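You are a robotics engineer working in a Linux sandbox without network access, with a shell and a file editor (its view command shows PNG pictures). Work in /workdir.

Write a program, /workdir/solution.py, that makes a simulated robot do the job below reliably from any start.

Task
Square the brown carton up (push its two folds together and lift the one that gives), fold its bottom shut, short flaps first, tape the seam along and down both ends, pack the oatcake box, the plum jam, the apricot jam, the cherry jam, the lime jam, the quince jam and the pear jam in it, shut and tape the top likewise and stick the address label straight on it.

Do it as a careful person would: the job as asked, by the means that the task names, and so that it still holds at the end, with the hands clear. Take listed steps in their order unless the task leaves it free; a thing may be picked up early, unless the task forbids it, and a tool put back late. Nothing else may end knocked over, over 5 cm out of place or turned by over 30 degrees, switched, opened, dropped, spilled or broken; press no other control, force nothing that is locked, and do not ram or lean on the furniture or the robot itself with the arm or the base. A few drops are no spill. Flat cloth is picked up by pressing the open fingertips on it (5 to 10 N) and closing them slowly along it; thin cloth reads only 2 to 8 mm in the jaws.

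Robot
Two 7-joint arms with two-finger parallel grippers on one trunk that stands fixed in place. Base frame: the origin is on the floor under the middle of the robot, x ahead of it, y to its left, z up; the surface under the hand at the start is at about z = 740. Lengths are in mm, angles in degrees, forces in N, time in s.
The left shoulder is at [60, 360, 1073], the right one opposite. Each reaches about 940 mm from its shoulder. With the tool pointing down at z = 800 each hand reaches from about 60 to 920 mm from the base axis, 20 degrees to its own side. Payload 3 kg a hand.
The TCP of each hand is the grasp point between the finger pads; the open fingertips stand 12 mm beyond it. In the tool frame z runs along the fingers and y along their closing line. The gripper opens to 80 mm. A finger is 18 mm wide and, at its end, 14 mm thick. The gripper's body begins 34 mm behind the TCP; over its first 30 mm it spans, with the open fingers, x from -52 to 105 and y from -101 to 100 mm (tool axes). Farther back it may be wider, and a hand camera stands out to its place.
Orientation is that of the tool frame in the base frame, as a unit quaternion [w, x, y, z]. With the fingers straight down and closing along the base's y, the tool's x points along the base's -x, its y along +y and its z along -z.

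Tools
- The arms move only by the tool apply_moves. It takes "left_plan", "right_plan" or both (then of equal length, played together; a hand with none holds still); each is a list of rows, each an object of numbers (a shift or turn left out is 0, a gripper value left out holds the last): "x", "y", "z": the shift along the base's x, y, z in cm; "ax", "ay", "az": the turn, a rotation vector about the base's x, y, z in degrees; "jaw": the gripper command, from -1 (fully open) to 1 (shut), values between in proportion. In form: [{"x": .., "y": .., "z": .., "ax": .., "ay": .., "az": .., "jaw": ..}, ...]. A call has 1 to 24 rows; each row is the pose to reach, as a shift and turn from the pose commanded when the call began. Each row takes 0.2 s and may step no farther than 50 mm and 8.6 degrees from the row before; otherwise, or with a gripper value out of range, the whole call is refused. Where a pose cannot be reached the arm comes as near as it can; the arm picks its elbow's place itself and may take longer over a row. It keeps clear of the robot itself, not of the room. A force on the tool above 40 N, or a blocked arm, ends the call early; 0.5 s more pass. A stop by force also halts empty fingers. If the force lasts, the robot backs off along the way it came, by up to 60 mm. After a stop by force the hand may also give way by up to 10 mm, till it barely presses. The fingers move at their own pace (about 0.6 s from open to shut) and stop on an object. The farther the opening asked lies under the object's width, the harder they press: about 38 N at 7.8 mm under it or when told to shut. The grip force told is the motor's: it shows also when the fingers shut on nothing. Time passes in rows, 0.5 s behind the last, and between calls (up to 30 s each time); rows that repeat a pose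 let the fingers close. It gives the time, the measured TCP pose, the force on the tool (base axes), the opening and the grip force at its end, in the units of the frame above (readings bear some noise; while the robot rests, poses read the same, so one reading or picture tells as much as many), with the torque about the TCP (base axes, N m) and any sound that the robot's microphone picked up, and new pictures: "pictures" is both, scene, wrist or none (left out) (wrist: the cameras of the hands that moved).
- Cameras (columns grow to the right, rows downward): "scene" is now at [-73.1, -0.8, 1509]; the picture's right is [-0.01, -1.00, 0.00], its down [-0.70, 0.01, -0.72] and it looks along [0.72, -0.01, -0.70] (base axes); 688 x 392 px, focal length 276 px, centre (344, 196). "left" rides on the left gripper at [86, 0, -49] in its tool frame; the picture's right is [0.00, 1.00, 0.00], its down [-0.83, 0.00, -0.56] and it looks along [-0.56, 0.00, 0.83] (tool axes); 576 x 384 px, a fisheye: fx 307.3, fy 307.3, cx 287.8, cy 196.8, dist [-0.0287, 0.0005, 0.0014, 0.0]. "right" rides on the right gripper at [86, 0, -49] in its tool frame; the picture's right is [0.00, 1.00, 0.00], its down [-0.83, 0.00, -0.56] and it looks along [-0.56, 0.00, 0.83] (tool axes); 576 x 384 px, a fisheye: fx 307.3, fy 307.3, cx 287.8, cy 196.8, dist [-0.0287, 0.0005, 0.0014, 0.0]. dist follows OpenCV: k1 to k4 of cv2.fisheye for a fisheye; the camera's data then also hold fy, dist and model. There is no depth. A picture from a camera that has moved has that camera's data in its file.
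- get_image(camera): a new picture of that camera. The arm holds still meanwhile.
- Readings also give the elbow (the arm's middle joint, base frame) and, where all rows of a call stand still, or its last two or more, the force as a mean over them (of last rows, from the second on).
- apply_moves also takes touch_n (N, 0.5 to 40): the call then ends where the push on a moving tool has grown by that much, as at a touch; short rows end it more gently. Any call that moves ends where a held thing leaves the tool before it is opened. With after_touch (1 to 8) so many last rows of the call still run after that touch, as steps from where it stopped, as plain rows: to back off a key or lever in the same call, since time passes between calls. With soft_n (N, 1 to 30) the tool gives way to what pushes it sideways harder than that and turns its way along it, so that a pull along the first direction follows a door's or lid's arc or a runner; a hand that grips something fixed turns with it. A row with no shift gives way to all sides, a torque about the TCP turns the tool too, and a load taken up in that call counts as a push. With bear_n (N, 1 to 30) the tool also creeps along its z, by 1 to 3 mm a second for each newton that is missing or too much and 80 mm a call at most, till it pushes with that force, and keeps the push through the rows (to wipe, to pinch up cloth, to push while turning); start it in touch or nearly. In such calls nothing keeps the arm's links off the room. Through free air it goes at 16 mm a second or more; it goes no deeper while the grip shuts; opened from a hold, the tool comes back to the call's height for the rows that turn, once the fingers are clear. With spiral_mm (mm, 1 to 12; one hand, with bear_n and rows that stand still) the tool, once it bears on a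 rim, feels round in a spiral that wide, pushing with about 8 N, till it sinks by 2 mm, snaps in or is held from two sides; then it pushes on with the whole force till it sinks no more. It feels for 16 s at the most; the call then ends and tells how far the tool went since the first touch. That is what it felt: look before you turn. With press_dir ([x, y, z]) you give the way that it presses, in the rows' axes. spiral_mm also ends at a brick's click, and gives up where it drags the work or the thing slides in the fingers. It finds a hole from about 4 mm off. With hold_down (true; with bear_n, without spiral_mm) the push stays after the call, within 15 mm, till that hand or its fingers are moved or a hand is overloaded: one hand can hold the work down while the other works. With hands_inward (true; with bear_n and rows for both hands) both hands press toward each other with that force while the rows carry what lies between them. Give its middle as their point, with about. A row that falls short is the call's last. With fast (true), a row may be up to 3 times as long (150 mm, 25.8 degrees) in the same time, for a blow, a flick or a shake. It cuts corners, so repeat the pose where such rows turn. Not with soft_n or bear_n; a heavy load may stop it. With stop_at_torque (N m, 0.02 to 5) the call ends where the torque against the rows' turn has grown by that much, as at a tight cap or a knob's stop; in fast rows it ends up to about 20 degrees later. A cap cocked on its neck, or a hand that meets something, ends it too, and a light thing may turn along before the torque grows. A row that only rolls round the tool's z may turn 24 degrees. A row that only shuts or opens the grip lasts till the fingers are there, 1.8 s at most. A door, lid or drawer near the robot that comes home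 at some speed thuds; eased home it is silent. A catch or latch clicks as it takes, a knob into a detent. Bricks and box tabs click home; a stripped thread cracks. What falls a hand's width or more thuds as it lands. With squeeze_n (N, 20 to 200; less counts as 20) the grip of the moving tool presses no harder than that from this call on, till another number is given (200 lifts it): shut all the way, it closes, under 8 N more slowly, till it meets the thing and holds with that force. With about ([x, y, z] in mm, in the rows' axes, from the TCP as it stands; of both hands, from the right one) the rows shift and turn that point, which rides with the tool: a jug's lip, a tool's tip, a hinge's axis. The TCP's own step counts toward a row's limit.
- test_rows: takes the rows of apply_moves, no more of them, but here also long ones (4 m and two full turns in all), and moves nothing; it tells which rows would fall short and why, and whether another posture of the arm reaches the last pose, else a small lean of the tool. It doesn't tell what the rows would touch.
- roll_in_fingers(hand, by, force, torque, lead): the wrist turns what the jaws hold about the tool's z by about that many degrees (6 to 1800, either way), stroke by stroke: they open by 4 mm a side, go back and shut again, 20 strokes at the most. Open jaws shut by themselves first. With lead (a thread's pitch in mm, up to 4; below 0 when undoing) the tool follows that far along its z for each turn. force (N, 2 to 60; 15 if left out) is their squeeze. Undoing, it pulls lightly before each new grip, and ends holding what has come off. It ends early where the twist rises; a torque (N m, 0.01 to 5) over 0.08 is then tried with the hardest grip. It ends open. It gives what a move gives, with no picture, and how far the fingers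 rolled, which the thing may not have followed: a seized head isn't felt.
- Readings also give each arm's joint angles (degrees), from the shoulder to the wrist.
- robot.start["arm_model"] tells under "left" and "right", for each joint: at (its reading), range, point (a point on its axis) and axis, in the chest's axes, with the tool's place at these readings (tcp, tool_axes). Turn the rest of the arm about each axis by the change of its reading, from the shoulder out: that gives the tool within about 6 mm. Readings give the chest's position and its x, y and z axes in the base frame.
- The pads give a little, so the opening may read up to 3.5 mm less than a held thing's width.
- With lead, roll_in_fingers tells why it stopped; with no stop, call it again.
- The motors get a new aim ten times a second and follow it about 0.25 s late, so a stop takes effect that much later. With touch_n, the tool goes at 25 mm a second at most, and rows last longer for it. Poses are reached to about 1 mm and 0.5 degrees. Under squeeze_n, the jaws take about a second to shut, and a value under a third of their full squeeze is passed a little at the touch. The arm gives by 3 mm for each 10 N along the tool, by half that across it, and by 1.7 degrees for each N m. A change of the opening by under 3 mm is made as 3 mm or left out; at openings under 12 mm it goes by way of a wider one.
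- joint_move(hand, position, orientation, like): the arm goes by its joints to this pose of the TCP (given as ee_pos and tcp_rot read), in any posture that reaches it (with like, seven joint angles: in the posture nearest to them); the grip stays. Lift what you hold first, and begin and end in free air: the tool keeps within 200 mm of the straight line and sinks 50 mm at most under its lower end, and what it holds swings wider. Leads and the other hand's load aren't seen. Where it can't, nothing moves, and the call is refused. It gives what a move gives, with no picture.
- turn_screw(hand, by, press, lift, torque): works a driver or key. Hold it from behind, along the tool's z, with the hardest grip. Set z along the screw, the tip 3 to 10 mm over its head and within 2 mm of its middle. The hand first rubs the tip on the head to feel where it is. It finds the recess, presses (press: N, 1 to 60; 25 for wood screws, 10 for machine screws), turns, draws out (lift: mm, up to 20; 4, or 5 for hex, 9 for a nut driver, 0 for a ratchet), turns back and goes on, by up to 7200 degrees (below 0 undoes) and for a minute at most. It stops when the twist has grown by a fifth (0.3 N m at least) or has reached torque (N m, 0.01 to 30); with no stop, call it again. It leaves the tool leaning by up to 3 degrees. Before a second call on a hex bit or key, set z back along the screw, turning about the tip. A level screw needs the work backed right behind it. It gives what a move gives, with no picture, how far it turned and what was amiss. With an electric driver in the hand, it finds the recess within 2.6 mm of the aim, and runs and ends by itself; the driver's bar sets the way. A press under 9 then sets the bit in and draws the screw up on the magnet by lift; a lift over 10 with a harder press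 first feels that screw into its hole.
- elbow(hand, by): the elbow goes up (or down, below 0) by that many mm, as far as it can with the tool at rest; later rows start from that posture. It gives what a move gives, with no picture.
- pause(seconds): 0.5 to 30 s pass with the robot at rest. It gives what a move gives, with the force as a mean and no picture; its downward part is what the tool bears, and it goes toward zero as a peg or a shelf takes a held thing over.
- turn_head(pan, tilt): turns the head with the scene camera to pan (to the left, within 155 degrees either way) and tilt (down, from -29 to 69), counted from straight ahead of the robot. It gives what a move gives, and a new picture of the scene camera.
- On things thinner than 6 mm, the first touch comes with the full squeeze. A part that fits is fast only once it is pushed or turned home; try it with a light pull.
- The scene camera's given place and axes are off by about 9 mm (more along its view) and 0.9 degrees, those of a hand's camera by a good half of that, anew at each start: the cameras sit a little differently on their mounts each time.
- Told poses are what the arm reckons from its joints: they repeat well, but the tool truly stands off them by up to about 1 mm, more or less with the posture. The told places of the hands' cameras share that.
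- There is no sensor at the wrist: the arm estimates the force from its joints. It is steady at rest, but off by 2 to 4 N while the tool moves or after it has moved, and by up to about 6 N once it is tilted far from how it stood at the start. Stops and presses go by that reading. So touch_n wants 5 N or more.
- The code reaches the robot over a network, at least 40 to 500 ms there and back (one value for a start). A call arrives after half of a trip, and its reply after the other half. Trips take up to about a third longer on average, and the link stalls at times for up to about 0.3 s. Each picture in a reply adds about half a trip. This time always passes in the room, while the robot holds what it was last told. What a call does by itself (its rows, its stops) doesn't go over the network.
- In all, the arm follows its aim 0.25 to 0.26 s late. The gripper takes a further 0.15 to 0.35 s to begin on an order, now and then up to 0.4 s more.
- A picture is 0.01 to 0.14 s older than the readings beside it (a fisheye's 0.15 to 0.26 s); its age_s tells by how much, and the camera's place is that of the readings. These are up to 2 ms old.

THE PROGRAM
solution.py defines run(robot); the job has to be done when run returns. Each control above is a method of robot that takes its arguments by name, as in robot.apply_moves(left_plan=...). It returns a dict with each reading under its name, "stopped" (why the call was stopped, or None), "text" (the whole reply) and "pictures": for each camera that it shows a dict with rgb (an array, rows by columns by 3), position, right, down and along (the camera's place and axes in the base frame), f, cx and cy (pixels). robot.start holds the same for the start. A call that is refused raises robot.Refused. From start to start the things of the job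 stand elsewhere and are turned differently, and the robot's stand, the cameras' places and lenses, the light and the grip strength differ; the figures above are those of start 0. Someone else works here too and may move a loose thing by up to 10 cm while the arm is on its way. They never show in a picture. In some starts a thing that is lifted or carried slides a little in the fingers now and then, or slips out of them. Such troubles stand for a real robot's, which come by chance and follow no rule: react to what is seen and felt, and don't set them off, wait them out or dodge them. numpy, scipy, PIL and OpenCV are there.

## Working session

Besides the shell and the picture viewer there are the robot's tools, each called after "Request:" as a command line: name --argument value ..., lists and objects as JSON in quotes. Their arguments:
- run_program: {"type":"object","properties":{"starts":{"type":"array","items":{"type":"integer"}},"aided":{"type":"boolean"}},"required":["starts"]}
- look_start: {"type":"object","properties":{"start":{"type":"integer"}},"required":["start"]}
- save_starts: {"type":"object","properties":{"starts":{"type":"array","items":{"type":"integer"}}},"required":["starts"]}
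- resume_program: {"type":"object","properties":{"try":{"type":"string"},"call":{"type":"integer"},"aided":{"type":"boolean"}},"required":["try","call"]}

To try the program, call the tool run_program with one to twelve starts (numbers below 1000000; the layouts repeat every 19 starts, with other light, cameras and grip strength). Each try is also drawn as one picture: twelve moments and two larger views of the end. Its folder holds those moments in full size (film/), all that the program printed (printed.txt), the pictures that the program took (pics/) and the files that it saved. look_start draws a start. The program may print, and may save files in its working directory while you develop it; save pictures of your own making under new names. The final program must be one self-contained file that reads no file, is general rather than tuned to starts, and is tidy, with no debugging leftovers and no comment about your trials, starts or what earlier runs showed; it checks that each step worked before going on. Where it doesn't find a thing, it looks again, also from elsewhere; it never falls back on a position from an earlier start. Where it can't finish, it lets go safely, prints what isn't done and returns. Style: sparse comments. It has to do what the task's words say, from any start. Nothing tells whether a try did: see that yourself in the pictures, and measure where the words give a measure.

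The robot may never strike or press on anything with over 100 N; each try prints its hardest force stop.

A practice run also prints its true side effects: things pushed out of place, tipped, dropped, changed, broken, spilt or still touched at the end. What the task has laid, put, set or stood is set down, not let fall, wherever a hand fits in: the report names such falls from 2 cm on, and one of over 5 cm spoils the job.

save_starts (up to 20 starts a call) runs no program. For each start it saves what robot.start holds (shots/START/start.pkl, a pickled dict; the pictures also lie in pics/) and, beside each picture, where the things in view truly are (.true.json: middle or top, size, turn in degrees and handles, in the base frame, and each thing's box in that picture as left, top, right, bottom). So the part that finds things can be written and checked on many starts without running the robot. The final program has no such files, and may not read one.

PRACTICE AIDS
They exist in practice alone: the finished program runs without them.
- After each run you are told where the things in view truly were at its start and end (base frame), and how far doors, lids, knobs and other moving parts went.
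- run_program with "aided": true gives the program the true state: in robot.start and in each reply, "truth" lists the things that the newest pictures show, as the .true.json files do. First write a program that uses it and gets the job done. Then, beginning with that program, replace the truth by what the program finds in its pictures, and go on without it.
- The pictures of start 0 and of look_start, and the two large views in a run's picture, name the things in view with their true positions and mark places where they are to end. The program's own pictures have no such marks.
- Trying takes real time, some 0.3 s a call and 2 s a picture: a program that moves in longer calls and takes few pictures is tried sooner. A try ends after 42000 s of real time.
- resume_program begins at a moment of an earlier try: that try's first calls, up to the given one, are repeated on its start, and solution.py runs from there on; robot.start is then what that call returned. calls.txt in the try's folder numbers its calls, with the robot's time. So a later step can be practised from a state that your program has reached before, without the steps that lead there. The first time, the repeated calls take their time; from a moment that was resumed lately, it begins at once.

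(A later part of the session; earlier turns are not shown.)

```bash
cd /workdir; ls; wc -l src/*.py; ls src src/dev dev 2>/dev/null | head -100
```

```text
__pycache__
dev
pics
runs
shots
solution.py
src
src_075
src_095
src_105
src_110
src_115
src_123
src_127
start0
v
   102 src/dbg.py
   302 src/p1_core.py
   340 src/p2_view.py
   199 src/p3_pilot.py
   229 src/p4_moves.py
   117 src/p5_carton.py
   873 src/p6_job.py
     4 src/x_card.py
    46 src/x_fall.py
    12 src/x_fine.py
    17 src/x_lay.py
    13 src/x_survey.py
    34 src/x_tuck.py
    14 src/x_up.py
  2302 total
dev:
T5.json
cam.py
data.py
e.py
e1.py
ed.py
ends.py
fake.py
fakejob.py
flap.py
flap2.py
flap3.py
flip.py
kin.py
last.sh
lay.py
lg.py
lib.py
lib0.py
mc.py
mk.sh
pack.py
sheet.py
swivel.py
t1.py
t10.py
t100.py
t101.py
t102.py
t103.py
t104.py
t105.py
t106.py
t107.py
t108.py
t109.py
t11.py
t110.py
t111.py
t112.py
t12.py
t13.py
t14.py
t15.py
t16.py
t17.py
t18.py
t19.py
t2.py
t20.py
t21.py
t22.py
t23.py
t24.py
t25.py
t26.py
t27.py
t28.py
t29.py
t3.py
t30.py
t31.py
t32.py
t33.py
t34.py
t35.py
t36.py
t37.py
t4.py
t40.py
t41.py
t42.py
t43.py
t44.py
t45.py
t46.py
t47.py
t48.py
t49.py
t5.py
t50.py
t51.py
t52.py
t53.py
t54.py
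t55.py
t56.py
t57.py
t58.py
t59.py
t6.py
t60.py
t61.py
t62.py
t63.py
t64.py
t65.py
t66.py
t67.py
```

```bash
cd /workdir/src; cat p6_job.py
```

```text
# ---------------------------------------------------------------- the job

SURVEY = ((20, 300, 1080, 0, 0), (130, 220, 1040, 55, 8), (100, 370, 940, 0, 8),
          (170, 340, 1080, -90, 12), (240, 330, 1020, -170, 8))
CAMERA = vec(86, 0, -49)
SHOULDERS = {h: vec(60, side * 360, 1073) for h, side in SIDES.items()}
TURN_UP = dict(low=TABLE + 88.5, high=TABLE + 135.5, rolls=(30, -60), dips=(12, 12), carry=TABLE + 172)
TURN_OVER = dict(low=TABLE + 107, high=TABLE + 82, rolls=(180, 0), dips=(-12, -3, -.1, -.1, .1, .1, 4, 13), carry=TABLE + 180)
SPREAD, HALF_SHUT, SHUT = [-58, -58, -18, -18], [87, 87, 44, 44], [90] * 4
# Jars at one end of the carton: x, y, the hand's yaw, its pitch on the jar, and the jar's tilt on the way in.
SLOTS = (56, 79, 0, -6, 16), (-56, 79, 180, -6, 16), (0, 72, 180, -12, 0)
TAPING_POSTURE = vec(61, 4, -42, 139, -156, 53, -4)
LOOKS = {BOX: [BOX, FALLEN_BOX], FALLEN_BOX: [BOX, FALLEN_BOX], FALLEN_JAR: [JAR]}
WIDTHS = {JAR: [49], FALLEN_JAR: [49, 63], BOX: [39], FALLEN_BOX: [59], GUN: [22]}
TURNS = {JAR: range(0, 360, 30), FALLEN_JAR: (0, -30, 30), BOX: (0, 180), FALLEN_BOX: (0, 180), GUN: [0]}
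# Pitches and cants of the hand for moving goods, the easiest first.
SLANTS = (((0, 15, -15, 30, -30, 42, -42, -52), [0]), ((20, -20, 25, -25, -30), [0]), ((-36, -47, -52), [0]),
          ((0, 30, -30, 42, -42, -50), (-14, 14)))
RAISING = [(vec(12, 0, TABLE + 25), Ry(lean) @ Rz(yaw) @ DOWN, opening)
           for opening in (80, 68) for lean, yaw in ((48, 0), (35, 180), (25, 180))]
SHIFTING = [(Rz(yaw) @ vec(-10 * np.sign(pitch), 0, TABLE + 29), Rz(yaw) @ Rx(cant) @ Ry(-pitch) @ DOWN, 80)
            for pitch, cant, yaw in product((0, 20, -20, 35, -35, -50), (0, 12, -12), range(0, 360, 90))]
BY_NECK, BY_TAIL = 14, 28                    # the hand's pitch on the tape gun, to carry it and to drag it


def stretch(hand, p, R):
    """How far the wrist must at least be from the shoulder; 719 is a straight arm."""
    x, y, z = (p - SHOULDERS[hand]) @ R
    return np.hypot(np.hypot(x, y) - 88, z - 210)


def footprint(frame, path):
    """The places on the table over which a hand comes lower than the goods' tops."""
    P = np.concatenate([frame.points(p + hand_points(w) @ R.T) for p, R, w in path])
    return P[P[:, 2] < JAR_TOP + 15] * (1, 1, 0) + UP * TABLE


def floor(frame, length, width):
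    return np.array([frame.at(x, y, TABLE) for x in np.linspace(-length, length, 9) for y in np.linspace(-width, width, 9)])


def grasps(kind, pitches, cants=(0,)):
    """Ways to hold a thing, in its own frame."""
    if kind is GUN:
        return [(vec(-80 * (pitch == BY_TAIL), 0, TABLE + 29), Ry(-pitch) @ DOWN, 56) for pitch in pitches]
    openings = [opening for opening in (80, 64) if opening > WIDTHS[kind][0] + 12]
    yaws = range(0, 360, 10 if kind is JAR else 180)
    return [(Rz(yaw) @ vec(-6 * np.sign(pitch) * (abs(pitch) > 45), 0, kind.top - 3 - np.clip(abs(pitch) - 12, 0, 30) / 6),
             Rz(yaw) @ Rx(cant) @ Ry(-pitch) @ DOWN, opening)
            for opening, pitch, cant, yaw in product(openings, pitches, cants, yaws)]


def capacity(spots, taken, enough):
    """How many more jars fit on some spots once one is taken."""
    for count in range(enough):
        spots = spots[np.linalg.norm(spots - taken, axis=1) > 70]
        if not len(spots):
            return count
        taken = spots[np.linalg.norm(spots - spots.mean(0), axis=1).argmax()]
    return enough


def find_bench(robot):
    pictures = [robot.start['pictures'][h] for h in SIDES]
    return find_table([View(p, table_colour(p), np.zeros(6)) for p in pictures])


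def within_reach(gun):
    """Where a tape gun that lies there has to be drawn, along its handle, before it can be lifted."""
    places = [gun.moved(-d, 0) for d in range(0, 150, 10)]
    return min(places, key=lambda place: max(703, stretch(RIGHT, *place.pose(*grasps(GUN, [BY_NECK])[0])[:2])))


class Job:
    flap = 1                                 # the long flap that the right hand works on: 1 is the far one
    dip = 12                                 # of the hands, as they slide the carton

    def __init__(self, robot):
        self.robot, self.bot = robot, Pilot(robot)
        self.green, self.mounts = {}, {h: np.zeros(6) for h in SIDES}
        self.held, self.gun_home, self.views = {}, None, []

    # ---- looking

    def look(self, *hands):
        """Views from hands' cameras. Pictures lag, so the arms first come to rest."""
        self.bot.rest()
        pictures = {h: self.robot.get_image(camera=h)['pictures'][h] for h in hands}
        for h, picture in pictures.items():
            if h not in self.green:
                self.green[h] = table_colour(picture)
        return [View(picture, self.green[h], self.mounts[h]) for h, picture in pictures.items()]

    def stand_at(self, posts, frame):
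        """Brings hands to poses to look from, or as near as the walls and their reach allow."""
        bot, paths = self.bot, {}
        for hand, post in posts.items():
            p, R = frame.pose(*post)
            x, y, z = bot.table.local(p)
            out = bot.table.at(x, np.clip(y, 180 - bot.half_width, bot.half_width - 180), z) - SHOULDERS[hand]
            places = [SHOULDERS[hand] + out * (share, share, 1) for share in np.linspace(1, .5, 51) * max(1, 340 / norm(out[:2]))]
            paths[hand] = [(min(places, key=lambda p: max(690, stretch(hand, p, R))), R, 80)]
        bot.travel(paths)

    def survey(self):
        bot = self.bot
        bot.table, bot.half_width = find_bench(self.robot)
        views = {h: [] for h in SIDES}
        for shift in (0, 0, 0, 0, 0), (20, -70, 50, 25, 0), (-20, 40, 30, -25, 0):
            for x, y, z, yaw, pitch in np.add(SURVEY, shift):
                self.stand_at({h: (vec(x, s * y, z), Rz(s * yaw) @ Ry(pitch) @ DOWN) for h, s in SIDES.items()}, bot.table)
                for h, view in zip(SIDES, self.look(*SIDES)):
                    views[h].append(view)
            if self.take_stock(views):
                return self.settle()
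        raise Trouble('not all things are in sight')

    def take_stock(self, views):
        """Finds the things of the job in both hands' views. Tells whether all are there."""
        bot, every = self.bot, views[LEFT] + views[RIGHT]
        area = bot.table.moved(300, 0), 760, 1240
        self.box, self.label, self.gun, self.carton = (Thing(k, k.search(every, *area)[0][1]) for k in (BOX, LABEL, GUN, FLAT))
        bot.things = [self.box, self.label, self.gun, self.carton]

        def lids():
            found = JAR.search(every, bot.table.moved(230, 0), 500, 1200, count=12)
            return [Frame(f.x, f.y, 0) for score, f in found if score > JAR.least and bot.gap(f.at(0, 0, TABLE)) > 12]

        self.mounts = calibrate(views, lids()[:6])
        bot.table, bot.half_width = find_table(every)
        jars = [Thing(JAR, f) for f in (JAR.fit(every, f) for f in lids()) if f][:6]
        frames = [thing.kind.fit(every, thing.frame) for thing in bot.things]
        if len(jars) < 6 or None in frames:
            return False
        for thing, frame in zip(bot.things, frames):
            thing.frame = frame
        self.goods = [self.box] + name_jams(every, jars)
        bot.things += jars
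        return True

    def settle(self):
        x = self.bot.table.x + 92
        y = -3 - .6 * (x - 620)
        spare = np.clip(y - self.bot.table.y + self.bot.half_width - 475, 0, 25)
        self.work = Frame(x, y - spare, -6 - spare / 6)

    def sightings(self, kind, thing, views, size):
        """Places on the table near a thing's last one that look like a kind and are not taken, as (score, frame)."""
        return [(score, f) for score, f in kind.search(views, thing.frame, size + 160, size + 160, count=4)
                if score > kind.least and f.distance(thing.frame) < size / 2 and self.bot.table.local(f.origin)[0] > -20
                and self.bot.gap(f.at(0, 0, kind.top - 15), thing) > 5]

    def refind(self, thing, views, size=260, kinds=None):
        """Finds a thing at or near its last place. Tells whether it was found."""
        for kind in kinds or LOOKS.get(thing.kind, [thing.kind]):
            for place in [thing.frame] * (kind is GUN) + [f for _, f in self.sightings(kind, thing, views, size)]:
                frame = kind.fit(views, place)
                if frame and (kind is not BOX or plain_top(views, frame)):
                    thing.become(kind, frame)
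                    return True
        return False

    def find_fallen(self, jar, views):
        others = [thing for thing in self.bot.things if thing is not jar]
        for score, frame in self.sightings(FALLEN_JAR, jar, [view.without(others) for view in views], 400):
            if score > JAR.search(views, frame, 120, 120)[0][0]:
                jar.become(FALLEN_JAR, frame)
                return True
        return False

    def look_at(self, hand, frame, z, back, yaw):
        self.stand_at({hand: (vec(min(frame.x - back, 760), frame.y, z), Rz(yaw) @ DOWN)}, BASE)
        return self.look(hand)

    def look_for(self, hand, thing):
        """Looks for a thing from several sides. A fallen jar is stood up; the box may stay on its side."""
        for post in 2 * [(960, 50, 0), (1040, 110, 30), (1040, 110, -30)]:
            views = self.look_at(hand, thing.frame, *post)
            if thing.kind in (JAR, FALLEN_JAR) and self.find_fallen(thing, views):
                if self.find_fallen(thing, self.look_at(hand, thing.frame, 960, 0, 0)) and self.stand_up(hand, thing):
                    return
            elif self.refind(thing, views, 400):
                return
        raise Trouble(f'the {thing.name} is not to be found')

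    def inspect(self, shape, angles):
        """Looks at the carton from its ends and finds its place and the angles of its shape."""
        for higher in 0, 90, 150:
            z = max(shape(angles)[..., 2].max() + 110, TABLE + 290) + higher
            self.stand_at({h: ((0, end * 250, z), crosswise(end, 14)) for h, end in self.ends().items()}, self.carton.frame)
            self.views = self.look(*SIDES)
            frame, found, match = self.fit_carton(shape, angles, range(0, 139, 6) if shape is lying else range(-72, 91, 6))
            if match > .45:
                self.carton.frame, self.carton.blocks = frame, bounds(shape(found))
                return found
        raise Trouble('the carton is not as it should be')

    def fit_carton(self, shape, angles, choices=()):
        return fit_carton(self.views, self.carton.frame, shape, angles, choices)

    # ---- picking and placing

    def choose(self, hand, options, thing):
        """The best of some (frame, grasp) pairs for a hand, or None."""
        bot, ranked = self.bot, []
        for rank, (frame, grasp) in enumerate(options):
            p, R, opening = frame.pose(*grasp)
            room = min(bot.room_along(hand, [(p + UP * z, R) for z in (0, 20, 50, 100)], opening=opening, skip=thing),
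                       (p + BODY @ R.T)[:, 2].min() - TABLE - 10)
            twist = abs(lean_and_yaw(hand, R) - lean_and_yaw(hand, bot.aim[hand][1]))[2]
            if room > 2 and stretch(hand, p, R) < 716:
                ranked.append((min(room, 20) - max(0, stretch(hand, p, R) - 670) / 3 - twist / 25
                               - norm(lean_and_yaw(hand, R)[:2]) / 3 + opening / 4, rank))
        best = [options[rank] for _, rank in sorted(ranked, reverse=True)[:16]]
        for first_try in True, False:
            for frame, grasp in best:
                if bot.plan(hand, [frame.pose(*offset(grasp, 0, 0, z)) for z in (45, 0, 45)]).margin > 5:
                    return frame, grasp
            if best and first_try:
                bot.draw_back(hand)
        return None

    def pick(self, hand, thing, pitches, cants=(0,), lift=88):
        """Looks at a thing from close by and takes it. Tells if there was a way to."""
        bot = self.bot
        for _ in range(6):
            choice = self.choose(hand, [(thing.frame, g) for g in grasps(thing.kind, pitches, cants)], thing)
            if choice is None:
                return False
            kind, (planned, grasp) = thing.kind, choice
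            bot.travel({hand: [offset(grasp, 0, 0, z) for z in (45, 0, 45)]}, planned)
            height = max(45, 94 - grasp[1][2] @ CAMERA) + 60 * (BY_TAIL in pitches)
            bot.glide({hand: planned.pose(*offset(grasp[:2], 0, 0, height))})
            if not self.refind(thing, self.look(hand)):
                self.look_for(hand, thing)
                continue
            if thing.kind is not GUN:
                thing.frame = thing.frame.moved(0, 0, wrap(planned.yaw - thing.frame.yaw) if thing.kind is JAR
                                                else 180 * round(wrap(planned.yaw - thing.frame.yaw) / 180))
            if thing.kind is kind and thing.frame.distance(planned) < 10 and abs(wrap(thing.frame.yaw - planned.yaw)) < 8:
                if self.take(hand, thing, grasp, lift):
                    return True
        raise Trouble(f'the {thing.name} cannot be picked up')

    def take(self, hand, thing, grasp, lift=88):
        bot = self.bot
        widths, squeeze = vec(*WIDTHS[thing.kind]), 200 if thing.kind is GUN else 20
        bot.play({hand: [offset(grasp, 0, 0, 30)]}, thing.frame)
        if bot.feel(hand, thing.frame.at(*grasp[0]), 9) or abs(bot.grip(hand, 0, squeeze_n=squeeze) - widths).min() > 6:
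            bot.grip(hand, grasp[2])
            bot.shift({hand: UP * 45}, step=20)
            return False
        bot.things.remove(thing)
        closing = grasp[1][:, 1]
        grasp = grasp[0], turn(np.degrees(np.cross(closing, unit(closing * (1, 1, 0))))) @ grasp[1], grasp[2]
        self.held[hand] = thing, grasp
        bot.load[hand] = (thing.corners() - grasp[0]) @ grasp[1]
        bot.shift({hand: UP * lift}, step=16)
        return True

    def put(self, hand, frame, pose, way, play, clear, blind):
        """Lowers what a hand holds by some offsets from a pose till it stands, and lets go. Tells if there was room."""
        bot = self.bot
        over = offset(pose[:2], *way[0][:2], clear)
        bot.travel({hand: [over, pose[:2], over]}, frame)
        if blind:
            bot.play({hand: [offset(over, 0, 0, -blind)]}, frame, step=12, rest=1)
        bot.feel(hand, frame.points(pose[0] + way), 14 if self.held[hand][0] is self.gun else 7)
        if bot.pose(hand)[0][2] > pose[0][2] + 18:
            bot.play({hand: [over]}, frame, step=20)
            return False
        self.let_go(hand, play, clear)
        return True

    def let_go(self, hand, play, clear):
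        bot = self.bot
        bot.grip(hand, min(80, bot.width(hand) + play))
        del self.held[hand]
        bot.load[hand] = np.zeros((0, 3))
        bot.shift({hand: UP * 30}, step=12)
        bot.shift({hand: UP * (clear - 25)})

    def put_on_table(self, hand, *zones):
        """Stands what a hand holds outside the first zone that leaves a place, else where it came from.
< truncated lines 285-562 >
...          bot.play(meet, step=4)
                bot.play({h: [clasp(end, frame, how['low'], how['rolls'][0], how['dips'][0])] for h, end in self.ends().items()},
                         step=3, rest=2)
                if sum(end * bot.force(h) for h, end in self.ends().items()) @ frame.R[:, 1] / 2 > 9:
                    break
            self.back_out()
            found = self.inspect(shape, angles)
            if shape is lying:
                self.square(found[0])
        else:
            raise Trouble('the hands get no hold on the carton')
        bot.play(carry, step=14, degrees=6)
        self.carton.frame = self.work
        try:
            bot.play(release, step=3)
            bot.play(away)
        except Stopped:
            self.back_out()

    def shut(self, shape, rim, angles):
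        """Folds the short flaps in, then the long ones over them, creasing each so that it stays."""
        creased = False
        for _ in range(9):
            angles = self.inspect(shape, angles)
            short, long = min(angles[:2]), min(angles[2:])
            if creased and short > 70 and long > 35:
                return
            creased = short > 70 and long > 23
            if creased:
                self.perform(crease_long_legs, rim, self.flap, steps=(40, 8, 10, 30))
                angles = HALF_SHUT
            elif short > 35:
                self.perform(tuck_legs, rim, steps=(40, 8, 40, 40, 8, 20))
                angles = [85, 85, 33, 33]
            else:
                self.perform(crease_short_legs, rim, short - 2, steps=(40, 12, 25))
                angles = [50, 50, *angles[2:]]
        raise Trouble('the flaps do not stay folded')

    def align(self, shape, rim, angles):
        """Slides the carton to the work place."""
        if self.carton.frame.distance(self.work) > 10 or abs(self.carton.frame.yaw - self.work.yaw) > 2.5:
            self.tumble(dict(low=rim - 20, high=rim - 20, rolls=(0, 0), dips=[self.dip] * 2, carry=rim - 20), shape, angles)
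            self.inspect(shape, angles)

    def tape(self, shape, rim):
        angles = HALF_SHUT
        for _ in range(2):
            self.align(shape, rim, angles)
            self.run_tape(shape, rim)
            angles = self.inspect(shape, SHUT)
            if min(angles[2:]) > 78 and tape_gaps(self.views, self.carton.frame, rim + LID) == 0:
                return
        raise Trouble('the tape does not hold the seam')

    def run_tape(self, shape, rim):
        bot, frame = self.bot, self.carton.frame

        def path(leans):
            return [GUN_HANGS] + [frame.pose(*w) for w in sum(taping_legs(rim + LID, *leans), [])]

        def leans_from(postures):
            def margin(leans):
                return bot.trace(RIGHT, postures, densify(path(leans)))[1].max()

            weak, least = ramp(bot.squeeze(RIGHT), 34, 24), (18, -66)
            enough = min(10, max(0, margin(least) - 6))
            options = product(np.arange(36 + 14 * weak, 20, -5), np.arange(-66 - 9 * weak, -65, 3))
            return next((leans for leans in options if margin(leans) > enough), least)

        def get_ready():
            self.take_gun()
            behind, push, off = self.begin(trimming_legs, hands=[LEFT], frame=BASE)
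            bot.travel({RIGHT: path(leans_from(bot.postures(RIGHT, *GUN_HANGS)))}, like=TAPING_POSTURE)
            leans = leans_from(bot.joints(RIGHT)[None])
            bot.play(behind, step=25)
            bot.play(push, step=8, rest=2)
            bot.play(off, step=25)
            bot.load[RIGHT] = (self.gun.corners() - self.held[RIGHT][1][0]) @ GUN_HOLD
            bot.play({RIGHT: taping_legs(rim + LID, *leans)[0]}, frame, step=25)
            return leans

        leans = self.handle(RIGHT, get_ready)
        down, meet, up = ({RIGHT: leg} for leg in taping_legs(rim + LID, *leans)[1:4])
        near, shut, ease, aside, back, lower, stay, rise, leave = self.begin(hold_legs, rim, hands=[LEFT])
        bot.play(near, frame)
        bot.play(shut, frame, rest=2)
        self.carton.blocks = bounds(shape(SHUT))
        bot.play(down, frame, step=25, rest=2)
        tare = bot.force(RIGHT)[2]
        bot.play(meet, frame, step=4, rest=2)
        bot.play(up, frame, step=5, degrees=3, rest=2)
        sink = bot.press({RIGHT: -UP}, lambda: bot.force(RIGHT)[2] - tare, 9, 5.6, 10)
        first, second, corner, end, cut, away = ({RIGHT: leg} for leg in taping_legs(rim + LID, *leans, sink)[4:])
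        bot.play(first, frame, step=8, rest=2)
        bot.play(ease, frame, step=4)
        bot.play(aside, frame)
        bot.play(second, frame, step=8, degrees=4, rest=2)
        bot.play(back, frame)
        with suppress(Stopped):
            bot.play(lower, frame)
            bot.play(stay, frame, step=5, rest=2)
        bot.play(corner, frame, step=5, rest=2)
        bot.play(end, frame, step=5, rest=2)
        bot.play(cut, frame, step=8, degrees=3)
        bot.play(rise, frame)
        bot.mind_elbow(LEFT, leave[LEFT], frame)
        bot.play(leave, frame)
        self.handle(RIGHT, lambda: RIGHT in self.held and bot.play(away, frame))
        self.return_gun()

    def spread(self):
        """Bends the top flaps outward, so that the hands fit in."""
        self.make_room(floor(self.work, 135, 205))
        angles = [0] * 4
        for _ in range(6):
            angles = self.inspect(TOP_UP, angles)
            if max(angles[:2]) > -42:
                self.perform(spread_short_legs, steps=(25, 10, 25))
                angles = [*SPREAD[:2], *angles[2:]]
            elif max(angles[2:]) > -11:
                self.perform(spread_long_legs, steps=(25, 10, 25))
                angles = SPREAD
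            else:
                return
        raise Trouble('the top flaps do not stay open')

    def pack(self):
        """The box goes in the middle, and three jars at each end."""
        slots = {side: list(SLOTS) for side in SIDES.values()}
        for thing in self.goods:
            hand = self.hand_for(thing.frame)
            side = SIDES[hand] if slots[SIDES[hand]] else -SIDES[hand]
            x, *slot = (28, 0, 0, 0, 0) if thing is self.box else slots[side].pop(0)
            require(any(self.handle(hand, lambda: self.stow(hand, thing, side, x + dx, *slot)) for dx in (0, -4, 4)),
                    f'the {thing.name} does not go in')

    def stow(self, hand, thing, side, x, y, yaw, pitch, tilt):
        bot, frame = self.bot, self.carton.frame
        self.fetch(hand, thing, pitch)
        if thing is self.box:
            pose, way = (vec(x, y, thing.kind.top + 1), DOWN), [-3 * UP]
        else:
            lean = Rx(side * 10) @ Rz(yaw) @ Ry(-tilt)
            foot = vec(x, side * y, TABLE + 8 + 25 * norm(lean[2, :2]))
            pose = foot + lean @ UP * (self.held[hand][1][0][2] - TABLE), lean @ Ry(-pitch) @ DOWN
            # A tilted jar is not pressed down, or its foot slides. The middle one goes in where there is most room.
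            way = [UP] if tilt else [(0, side * (WIDTHS[self.box.kind][0] / 2 - 37), 14), (0, 0, 14), -3 * UP]
        stowed = self.put(hand, frame, pose, way, 7, 190, 120)
        if stowed:
            bot.travel({hand: [(vec(0, SIDES[hand] * 250, TABLE + 290), DOWN, 80)]}, frame)
        else:
            self.put_on_table(hand, floor(frame, 110, 200))
            self.inspect(TOP_UP, SPREAD)
        return stowed

    def peel_label(self):
        bot = self.bot
        near, scoop, peel, lift = peeling_legs()
        for _ in range(4):
            planned = self.label.frame = Frame(self.label.frame.x, self.label.frame.y, wrap(self.label.frame.yaw, 180, bot.table.yaw))
            bot.travel({LEFT: [(*w, 26) for w in near + scoop + lift]}, planned)
            bot.play({LEFT: near}, planned)
            if not self.refind(self.label, self.look(LEFT)):
                self.look_for(LEFT, self.label)
            elif self.label.frame.distance(planned) < 10:
                frame = self.label.frame.moved(0, 0, 180 * round((planned.yaw - self.label.frame.yaw) / 180))
                with suppress(Stopped):
                    bot.play({LEFT: scoop}, frame, step=5, rest=1)
                    bot.grip(LEFT, 0, squeeze_n=20)
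                with suppress(Slipped):
                    bot.play({LEFT: peel}, frame, step=4)
                bot.play({LEFT: lift}, frame, step=15)
                if not self.refind(self.label, self.look(LEFT)):
                    return
        raise Trouble('the label does not come off its stand')

    def lay_label(self):
        bot, frame = self.bot, self.carton.frame
        bot.load[LEFT] = np.array([(0, 0, 110)])
        _, over, pin, unpin = self.begin(pinning_legs, self.flap, hands=[RIGHT])
        near, lay, off, away = self.begin(labelling_legs, self.flap, hands=[LEFT])
        bot.play(near, frame, step=15, rest=3)
        with suppress(Slipped):
            bot.play(lay, frame, step=6, rest=1)
        bot.load[LEFT] = np.zeros((0, 3))
        bot.play(over, frame, step=20)
        bot.play(pin, frame, step=5, rest=2)
        bot.grip(LEFT, 12)
        bot.play(off, frame, step=5)
        bot.play(away, frame, step=15)
        bot.play(unpin, frame, step=20)

    def stick_label(self):
        bot = self.bot
        self.peel_label()
        for _ in range(3):
            self.lay_label()
            if place := self.find_stuck_label():
                break
        require(place, 'the label is not on the carton')
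        spots = [(vec(x, 0, RIM + LID + 12), Rz(90 * np.sign(place.yaw)).T @ crosswise(-1, 0), 30) for x in (-38, 0, 38)]
        bot.travel({RIGHT: [offset(w, 0, 0, z) for w in spots for z in (30, 0)]}, place)
        for spot in spots:
            bot.play({RIGHT: [offset(spot, 0, 0, 12)]}, place)
            require(bot.feel(RIGHT, place.at(*spot[0]) - 6 * UP, 7), 'the label is not pressed on')
            bot.shift({RIGHT: 14 * UP}, step=10)
        place = self.find_stuck_label()
        require(place and abs(wrap(place.yaw - self.carton.frame.yaw, 90)) < 8, 'the label is not straight')

    def find_stuck_label(self):
        self.inspect(TOP_UP, SHUT)
        return STUCK_LABEL.fit(self.views, STUCK_LABEL.search(self.views, self.carton.frame, 260, 320)[0][1])

    def steps(self):
        return (('looking round', self.survey),
                ('squaring the carton', self.square),
                ('standing it bottom up', lambda: self.tumble(TURN_UP, lying, [85])),
                ('shutting the bottom', lambda: self.shut(BOTTOM_UP, HIGH_RIM, [0] * 4)),
                ('taping the bottom', lambda: self.tape(BOTTOM_UP, HIGH_RIM)),
                ('turning it over', lambda: self.tumble(TURN_OVER, BOTTOM_UP, SHUT)),
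                ('spreading the top flaps', self.spread),
                ('packing', self.pack),
                ('shutting the top', lambda: self.shut(TOP_UP, RIM, SPREAD)),
                ('taping the top', lambda: self.tape(TOP_UP, RIM)),
                ('sticking the label on', self.stick_label),
                ('drawing the hands back', self.look_over))

    def give_up(self):
        """Sets down what the hands hold and draws them back."""
        def set_down(hand):
            self.put_on_table(hand, *[floor(self.work, 110, 200)] * (self.held[hand][0] is not self.gun))

        for hand, act in [*product(self.held, [set_down]), *product(SIDES, [self.bot.draw_back])]:
            with suppress(Trouble, self.robot.Refused):
                act(hand)


class SidelongJob(Job):
    """The job at a table so far off to the left that the right arm only reaches its edge.
    The left hand does all the fetching, and the carton goes nearer to the right arm to be taped."""
    flap, dip = -1, 25

    def settle(self):
        table = self.bot.table
        nearest = table.moved(0, table.local(SHOULDERS[RIGHT])[1])
        self.work, self.taping = nearest.moved(98, 100, -25), nearest.moved(68, -10, -16)
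        self.handover = self.taping.moved(65, -248)

    def hand_for(self, place):
        return LEFT

    def gun_zone(self):
        """The tape gun's lane, with the carton's place beside it."""
        places = self.handover, self.gun_home or self.gun.frame
        ends = [np.r_[footprint(f, grasps(GUN, [BY_TAIL, BY_NECK])), floor(f.moved(40, 20), 150, 62)] for f in places]
        return np.concatenate([*np.linspace(*ends, 8), floor(self.taping, 95, 130)])

    def square(self, angle=0):
        if not angle:
            self.turn_round(self.work.moved(20, -47, 180))
        super().square(angle)

    def turn_round(self, goal):
        """Slides the flat carton under two fingertips, till the fold that gives lies on the left hand's side."""
        bot = self.bot
        for _ in range(9):
            frame = self.carton.frame
            rest = wrap(goal.yaw - frame.yaw, about=60)
            if frame.distance(goal) < 15 and abs(rest) < 4:
                return
            stage = Frame(goal.x, goal.y, frame.yaw + min(rest, 85) * (frame.distance(goal) < 60))
            self.make_room(np.concatenate([floor(frame, 136, 205)] + [floor(goal.moved(0, 0, a), 136, 205) for a in range(0, 180, 15)]))
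            yaw = wrap(frame.yaw + 90, 180, YAW_MIDDLE[LEFT] - (stage.yaw - frame.yaw) / 2) - frame.yaw
            press = vec(0, 0, TABLE + 18), Rz(yaw) @ DOWN, 80
            bot.travel({LEFT: [f.pose(*offset(press, 0, 0, z)) for f, z in ((frame, 25), (frame, 0), (stage, 0))]})
            with suppress(Stopped):
                bot.press({LEFT: -UP}, lambda: bot.force(LEFT)[2], 15, 3, 30)
                bot.play({LEFT: [stage.pose(UP * bot.aim[LEFT][0][2], press[1])]}, step=10, degrees=3, rest=1)
                self.carton.frame = stage
            bot.shift({LEFT: 40 * UP}, step=10)
            self.inspect(lying, [0])
        raise Trouble('the flat carton does not come round')

    def tape(self, shape, rim):
        self.make_room(self.gun_zone())
        self.drag_gun(LEFT, lambda _: self.handover)
        usual = self.work, self.gun_home
        self.work, self.gun_home = self.taping, self.handover
        super().tape(shape, rim)
        self.work, self.gun_home = usual
        self.align(shape, rim, SHUT)
        for _ in range(3):
            self.drag_gun(LEFT, lambda _: self.gun_home)
            self.look_for(LEFT, self.gun)
            if self.gun.frame.moved(45, 0).distance(self.gun_home.moved(45, 0)) < 25:
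                return
        raise Trouble('the tape gun is not back in its place')


def run(robot):
    table, _ = find_bench(robot)
    job = SidelongJob(robot) if table.local(SHOULDERS[RIGHT])[0] < -620 else Job(robot)
    names, steps = zip(*job.steps())
    for i, step in enumerate(steps):
        try:
            step()
        except Exception as trouble:
            print(f'Stopped: {trouble}. Not done:', ', '.join(names[i:]))
            job.give_up()
            return
    print('The carton is packed, taped and labelled.')
```

```bash
cd /workdir/src; sed -n 284,565p p6_job.py
```

```text
        """Stands what a hand holds outside the first zone that leaves a place, else where it came from.
        Tells if it has moved."""
        thing, grasp = self.held[hand]
        home = thing.frame
        for places in chain(*(self.free_places(hand, thing, zone) for zone in zones), [[home]]):
            places = [f.moved(0, 0, yaw) for f in places for yaw in TURNS[thing.kind]]
            while choice := self.choose(hand, [(f, (*grasp[:2], self.bot.width(hand) + 18)) for f in places], thing):
                if self.put(hand, choice[0], grasp, [-3 * UP], 14, 88, 0):
                    thing.frame = choice[0]
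                    self.bot.things.append(thing)
                    return thing.frame.distance(home) > 1
                places = [f for f in places if f.distance(choice[0]) > 70]
        raise Trouble(f'no place for the {thing.name}')

    def stand_up(self, hand, jar):
        """Stands a fallen jar up, or else lays it where there is room for that. Tells if it stands."""
        for left in 3, 2, 1, 0:
            raising = self.choose(hand, [(jar.frame, g) for g in RAISING], jar)
            if raising or not (left and self.thin_out(jar.frame, 100)):
                break
        choice = raising or self.choose(hand, [(jar.frame, g) for g in SHIFTING], jar)
        require(choice, f'the {jar.name} has fallen out of reach')
        _, R, opening = grasp = choice[1]
        self.bot.travel({hand: [offset(grasp, 0, 0, z) for z in (60, 0, 60)]}, jar.frame)
        if not self.take(hand, jar, grasp):
            return False
        zone = floor(self.work, 110, 200)
        if raising:
            jar.become(JAR, jar.frame)
            self.held[hand] = jar, (vec(0, 0, TABLE + 44), Ry(-90) @ R, opening)
        else:
            zone = np.r_[zone, floor(self.bot.table.moved(200, SIDES[hand] * (self.bot.half_width - 35)), 200, 35)]
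        self.put_on_table(hand, zone)
        return bool(raising)

    def handle(self, hand, errand):
        """Does an errand with a thing in the hand, and begins anew when that slips out."""
        lost = None
        for _ in range(5):
            try:
                if lost:
                    self.look_for(hand, lost)
                return errand()
            except Slipped:
                require(hand in self.held, 'a hand lost its hold')
                lost, _ = self.held.pop(hand)
                self.bot.load[hand] = np.zeros((0, 3))
                self.bot.grip(hand, 80)
                lost.frame = Frame(*self.bot.pose(hand)[0][:2], lost.frame.yaw)
                self.bot.things.append(lost)
        raise Trouble('things keep slipping out of the fingers')

    def look_over(self):
        """Makes sure of where the loose things are now."""
        self.stand_at({h: (vec(40, s * 310, 1050), DOWN) for h, s in SIDES.items()}, self.bot.table)
        views = self.look(*SIDES)
        for thing in self.bot.things:
            seen, known = [min(views, key=lambda view: norm(view.position - thing.frame.origin))], thing.frame
            if thing is not self.carton and not thing.kind.fit(seen, known):
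                if self.refind(thing, seen, kinds=[thing.kind]) and thing.frame.distance(known) < 15:
                    thing.frame = known

    def hand_for(self, place):
        return LEFT if place.y > self.work.y else RIGHT

    def ends(self):
        """The carton's end that each hand works at."""
        return {h: side * np.sign(cos(self.carton.frame.yaw)) for h, side in SIDES.items()}

    def tumbling_legs(self, end, start, how):
        goal = self.work.moved(0, 0, 180 * round((start.yaw - self.work.yaw) / 180))
        return tumbling_legs(end, start, goal, **how)

    def squared(self, angle, slide):
        """Where the carton will lie when it has been opened from an angle."""
        return self.carton.frame.moved(*slide).moved(0, 25 * (1 - cos(angle)) - 47)

    def squaring_paths(self, angle, slide):
        """Both hands' waypoints for opening the carton and for standing it up."""
        return {h: [self.carton.frame.pose(*w) for w in sum(opening_legs(end, angle, slide), [])]
                + sum(self.tumbling_legs(end, self.squared(angle, slide), TURN_UP), [])
                for h, end in self.ends().items()}

    def best_slide(self, angle):
        """How the carton should slide while it is opened, so that the hands reach it and keep off the tools."""
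        def cost(slide):
            paths = self.squaring_paths(angle, slide)
            P = footprint(BASE, paths[LEFT] + paths[RIGHT])
            from_edge = self.bot.table.local(self.squared(angle, slide).origin)[0]
            wrists = self.bot.table.local(np.array([p - 295 * R[:, 2] for p, R, _ in paths[LEFT] + paths[RIGHT]]))
            return (max([695] + [stretch(h, *w[:2]) for h in SIDES for w in paths[h]]) + norm(slide) / 100
                    + max(0, abs(wrists[:, 1]).max() + (55 if angle else 15) - self.bot.half_width)
                    + max(0, 20 - min(thing.gap(P).min() for thing in (self.gun, self.label))) + max(0, 115 - from_edge))

        if angle > 30 or cost((0, 0, 0)) < 698:
            return 0, 0, 0
        return min(product((0, -35, -70), (30, 0, -30, -60, -90, -120), vec(0, -.5, -1) * wrap(self.carton.frame.yaw, 180)), key=cost)

    def squaring_zone(self, angle, slide):
        P = [footprint(BASE, path) for path in self.squaring_paths(angle, slide).values()]
        return np.concatenate(P + [floor(self.carton.frame, 136, 130 + 85 * cos(angle)), floor(self.work, 95, 130),
                                   floor(self.squared(angle, slide), 136, 130)])

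    def tumbling_zone(self, start, how):
        P = [footprint(BASE, sum(self.tumbling_legs(end, start, how), [])) for end in (1, -1)]
        return np.concatenate(P + [floor(self.work, 95, 130)])

    def gun_zone(self):
        near, home = within_reach(self.gun.frame), self.gun_home or self.gun.frame
        drags = [footprint(place, grasps(GUN, [BY_TAIL])) for place in (near, home) if near.distance(home) > 5]
        return np.concatenate([footprint(near, grasps(GUN, [BY_NECK])), *drags])

    def loose(self):
        return [t for t in self.goods if t in self.bot.things]

    def stand_aside(self, thing, zone):
        """Moves a thing out of a zone, if possible to where it may stay till it is packed."""
        hand, later = self.hand_for(thing.frame), [self.gun_zone(), self.tumbling_zone(self.work, TURN_OVER)]
        if self.box in self.loose() and thing is not self.box:
            later += [footprint(self.box.frame, grasps(self.box.kind, [0]))]

        def errand():
            return (any(self.pick(hand, thing, *slants) for slants in SLANTS)
                    and self.put_on_table(hand, np.concatenate([zone, *later]), zone))

        return self.handle(hand, errand)

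    def make_room(self, zone):
        """Stands goods aside that are in a zone, or that will be hard to reach."""
        moved = False
        for _ in range(14):
            awkward = [t for t in self.loose()
                       if t.gap(zone).min() < 18 or norm((t.frame.origin - SHOULDERS[self.hand_for(t.frame)])[:2]) > 790]
            if any(self.stand_aside(thing, zone) for thing in awkward):
                moved = True
            elif moved:
                self.look_over()
                moved = False
            else:
                break
        require(all(t.gap(zone).min() > -10 for t in self.loose()), 'there is no room to work in')

    def thin_out(self, place, size):
        """Stands one of the goods that are nearest to a place aside. Tells if it could."""
        near = [t for t in self.loose() if t.kind is not FALLEN_JAR and t.frame.distance(place) < 200]
        return any(self.stand_aside(t, floor(place, size, size)) for t in sorted(near, key=lambda t: t.frame.distance(place))[:3])

    def fetch(self, hand, thing, pitch):
        """Picks a thing up as it has to be held for packing; first moves it or a neighbour if need be."""
        for left in 4, 3, 2, 1, 0:
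            if self.pick(hand, thing, (pitch,)):
                return
            require(left and self.thin_out(thing.frame, 50), f'the {thing.name} is out of reach')

    def drag_gun(self, hand, goal):
        """Slides the tape gun by its tail to a place that depends on where it lies."""
        def errand():
            require(self.pick(hand, self.gun, [BY_TAIL], lift=0), 'the tape gun is out of reach')
            self.gun_home = self.gun_home or self.gun.frame
            place = goal(self.gun.frame)
            self.bot.play({hand: [self.held[hand][1][:2]]}, place, step=10)
            self.let_go(hand, 14, 88)
            self.gun.frame = place
            self.bot.things.append(self.gun)

        self.handle(hand, errand)

    def take_gun(self):
        for _ in range(3):
            self.make_room(self.gun_zone())
            if within_reach(self.gun.frame).distance(self.gun.frame):
                self.drag_gun(RIGHT, within_reach)
            if self.pick(RIGHT, self.gun, [BY_NECK]):
                self.gun_home = self.gun_home or self.gun.frame
                return
        raise Trouble('the tape gun is out of reach')

    def return_gun(self):
        def errand():
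            if RIGHT not in self.held:
                self.take_gun()
            self.gun.frame = within_reach(self.gun_home)
            self.put_on_table(RIGHT)

        self.handle(RIGHT, errand)
        if self.gun.frame.distance(self.gun_home) > 32:
            self.drag_gun(RIGHT, lambda _: self.gun_home)

    def free_places(self, hand, thing, keep_free):
        """Batches of places for a thing on one hand's side. The first leave room for others that have to move."""
        bot, merits, foot = self.bot, {}, thing.corners()[::2]
        yaws = {JAR: [0], FALLEN_JAR: [180]}.get(thing.kind, (0, 45, 90, 135))
        for x, y, yaw in product(np.arange(35, 420, 12), np.arange(bot.half_width - 48, -100, -12), yaws):
            frame = bot.table.moved(x, SIDES[hand] * y, yaw)
            reach = norm((frame.origin - SHOULDERS[hand])[:2])
            if 280 < reach < 780 and self.hand_for(frame) == hand:
                spare = Thing(thing.kind, frame).gap(keep_free).min()
                room = min(bot.gap(frame.points(foot)).min(), bot.table.local(frame.points(foot))[:, 0].min() + 10)
                if spare > 22 and room > 10 and bot.gap(frame.at(0, 0, TABLE + 130)) > 60:
                    merits[frame] = min(room, 40) + min(spare, 40) / 2 - max(0, reach - 750) / 2 - frame.distance(thing.frame) / 25
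        waiting = sum(self.hand_for(t.frame) == hand and t.gap(keep_free).min() < 18 for t in self.loose())
        spots = np.array([f.origin for f in merits])
        left = {f: capacity(spots, f.origin, waiting) for f in merits}
        apart = []
        for f in sorted(merits, key=lambda f: (left[f], merits[f]), reverse=True):
            if all(f.distance(g) > 30 for g in apart):
                apart.append(f)
        for count in range(waiting, -1, -1):
            yield [f for f in apart if left[f] == count][:9]

    # ---- the steps

    def begin(self, legs, *args, hands=SIDES, like=None, frame=None):
        """Travels to where a manoeuvre on the carton starts; gives its legs, ready to play."""
        legs = {h: legs(self.ends()[h], *args) for h in hands}
        self.bot.travel({h: sum(legs[h], []) for h in hands}, frame or self.carton.frame, like)
        return [dict(zip(hands, leg)) for leg in zip(*legs.values())]

    def back_out(self):
        self.bot.opening = {h: min(80, self.bot.width(h) + 6) for h in SIDES}
        for shift in (0, 10, 25), (0, 20, 15), (0, 0, 100):
            with suppress(Stopped, Slipped):
                self.bot.shift({h: vec(*shift) * (1, end, 1) for h, end in self.ends().items()}, self.carton.frame, step=12)

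    def perform(self, legs, *args, steps):
        """Plays a manoeuvre of both hands, and backs out of it if they are stopped."""
        try:
            for leg, step in zip(self.begin(legs, *args), steps):
                with suppress(Slipped):
                    self.bot.play(leg, self.carton.frame, step=step, degrees=8, rest=2)
        except Stopped:
            self.back_out()

    def square(self, angle=0):
        """Opens the carton, from the angle at which its walls stand, till it stays square."""
        for left in 4, 3, 2, 1, 0:
            if abs(angle - 90) < 14:
                return
            require(left, 'the carton does not stay square')
            try:
                self.open_out(0 if angle < 6 else min(angle, 80))
            except Stopped:
                self.back_out()
            angle = self.inspect(lying, [85])[0]

    def open_out(self, angle):
        """Opens the carton well past square, since its creases spring back."""
        bot, (lifter, holder) = self.bot, sorted(SIDES, key=self.ends().get)
        for last_try in False, False, True:
            frame, slide = self.carton.frame, self.best_slide(angle)
            self.make_room(self.squaring_zone(angle, slide))
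            down, meet, lift, let_go, *_ = self.begin(opening_legs, angle, slide)
            bot.play(down, frame, step=20)
            if angle or last_try or lies_flat_at(self.look(holder, lifter), frame):
                break
            self.inspect(lying, [0])
            self.look_over()
        bot.play(meet, frame, step=8)
        bot.play(lift, frame, step=5, degrees=4, rest=2)
        self.carton.frame = self.squared(angle, slide)
        sunk = bot.press({lifter: -UP}, lambda: bot.force(lifter)[2], 9, 2, 12)
        over, to_stop, back = ({lifter: leg} for leg in opening_legs(-1, angle, slide, sunk)[4:])
        bot.play({holder: let_go[holder]}, frame, step=25)
        bot.play(over, frame, step=6, rest=1)
        with suppress(Stopped):
            bot.play(to_stop, frame, step=5, touch_n=10)
        bot.play(back, frame, step=10)

    def tumble(self, how, shape, angles):
        """Takes the carton between both hands, turns it and sets it down at the work place."""
        bot = self.bot
        for _ in range(3):
            frame = self.carton.frame
            self.make_room(self.tumbling_zone(frame, how))
            with suppress(Stopped):
                over, near, meet, carry, release, away = self.begin(self.tumbling_legs, frame, how, frame=BASE)
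                bot.play(over, step=30)
                bot.play(near, step=10)
                bot.play(meet, step=4)
                bot.play({h: [clasp(end, frame, how['low'], how['rolls'][0], how['dips'][0])] for h, end in self.ends().items()},
                         step=3, rest=2)
                if sum(end * bot.force(h) for h, end in self.ends().items()) @ frame.R[:, 1] / 2 > 9:
```

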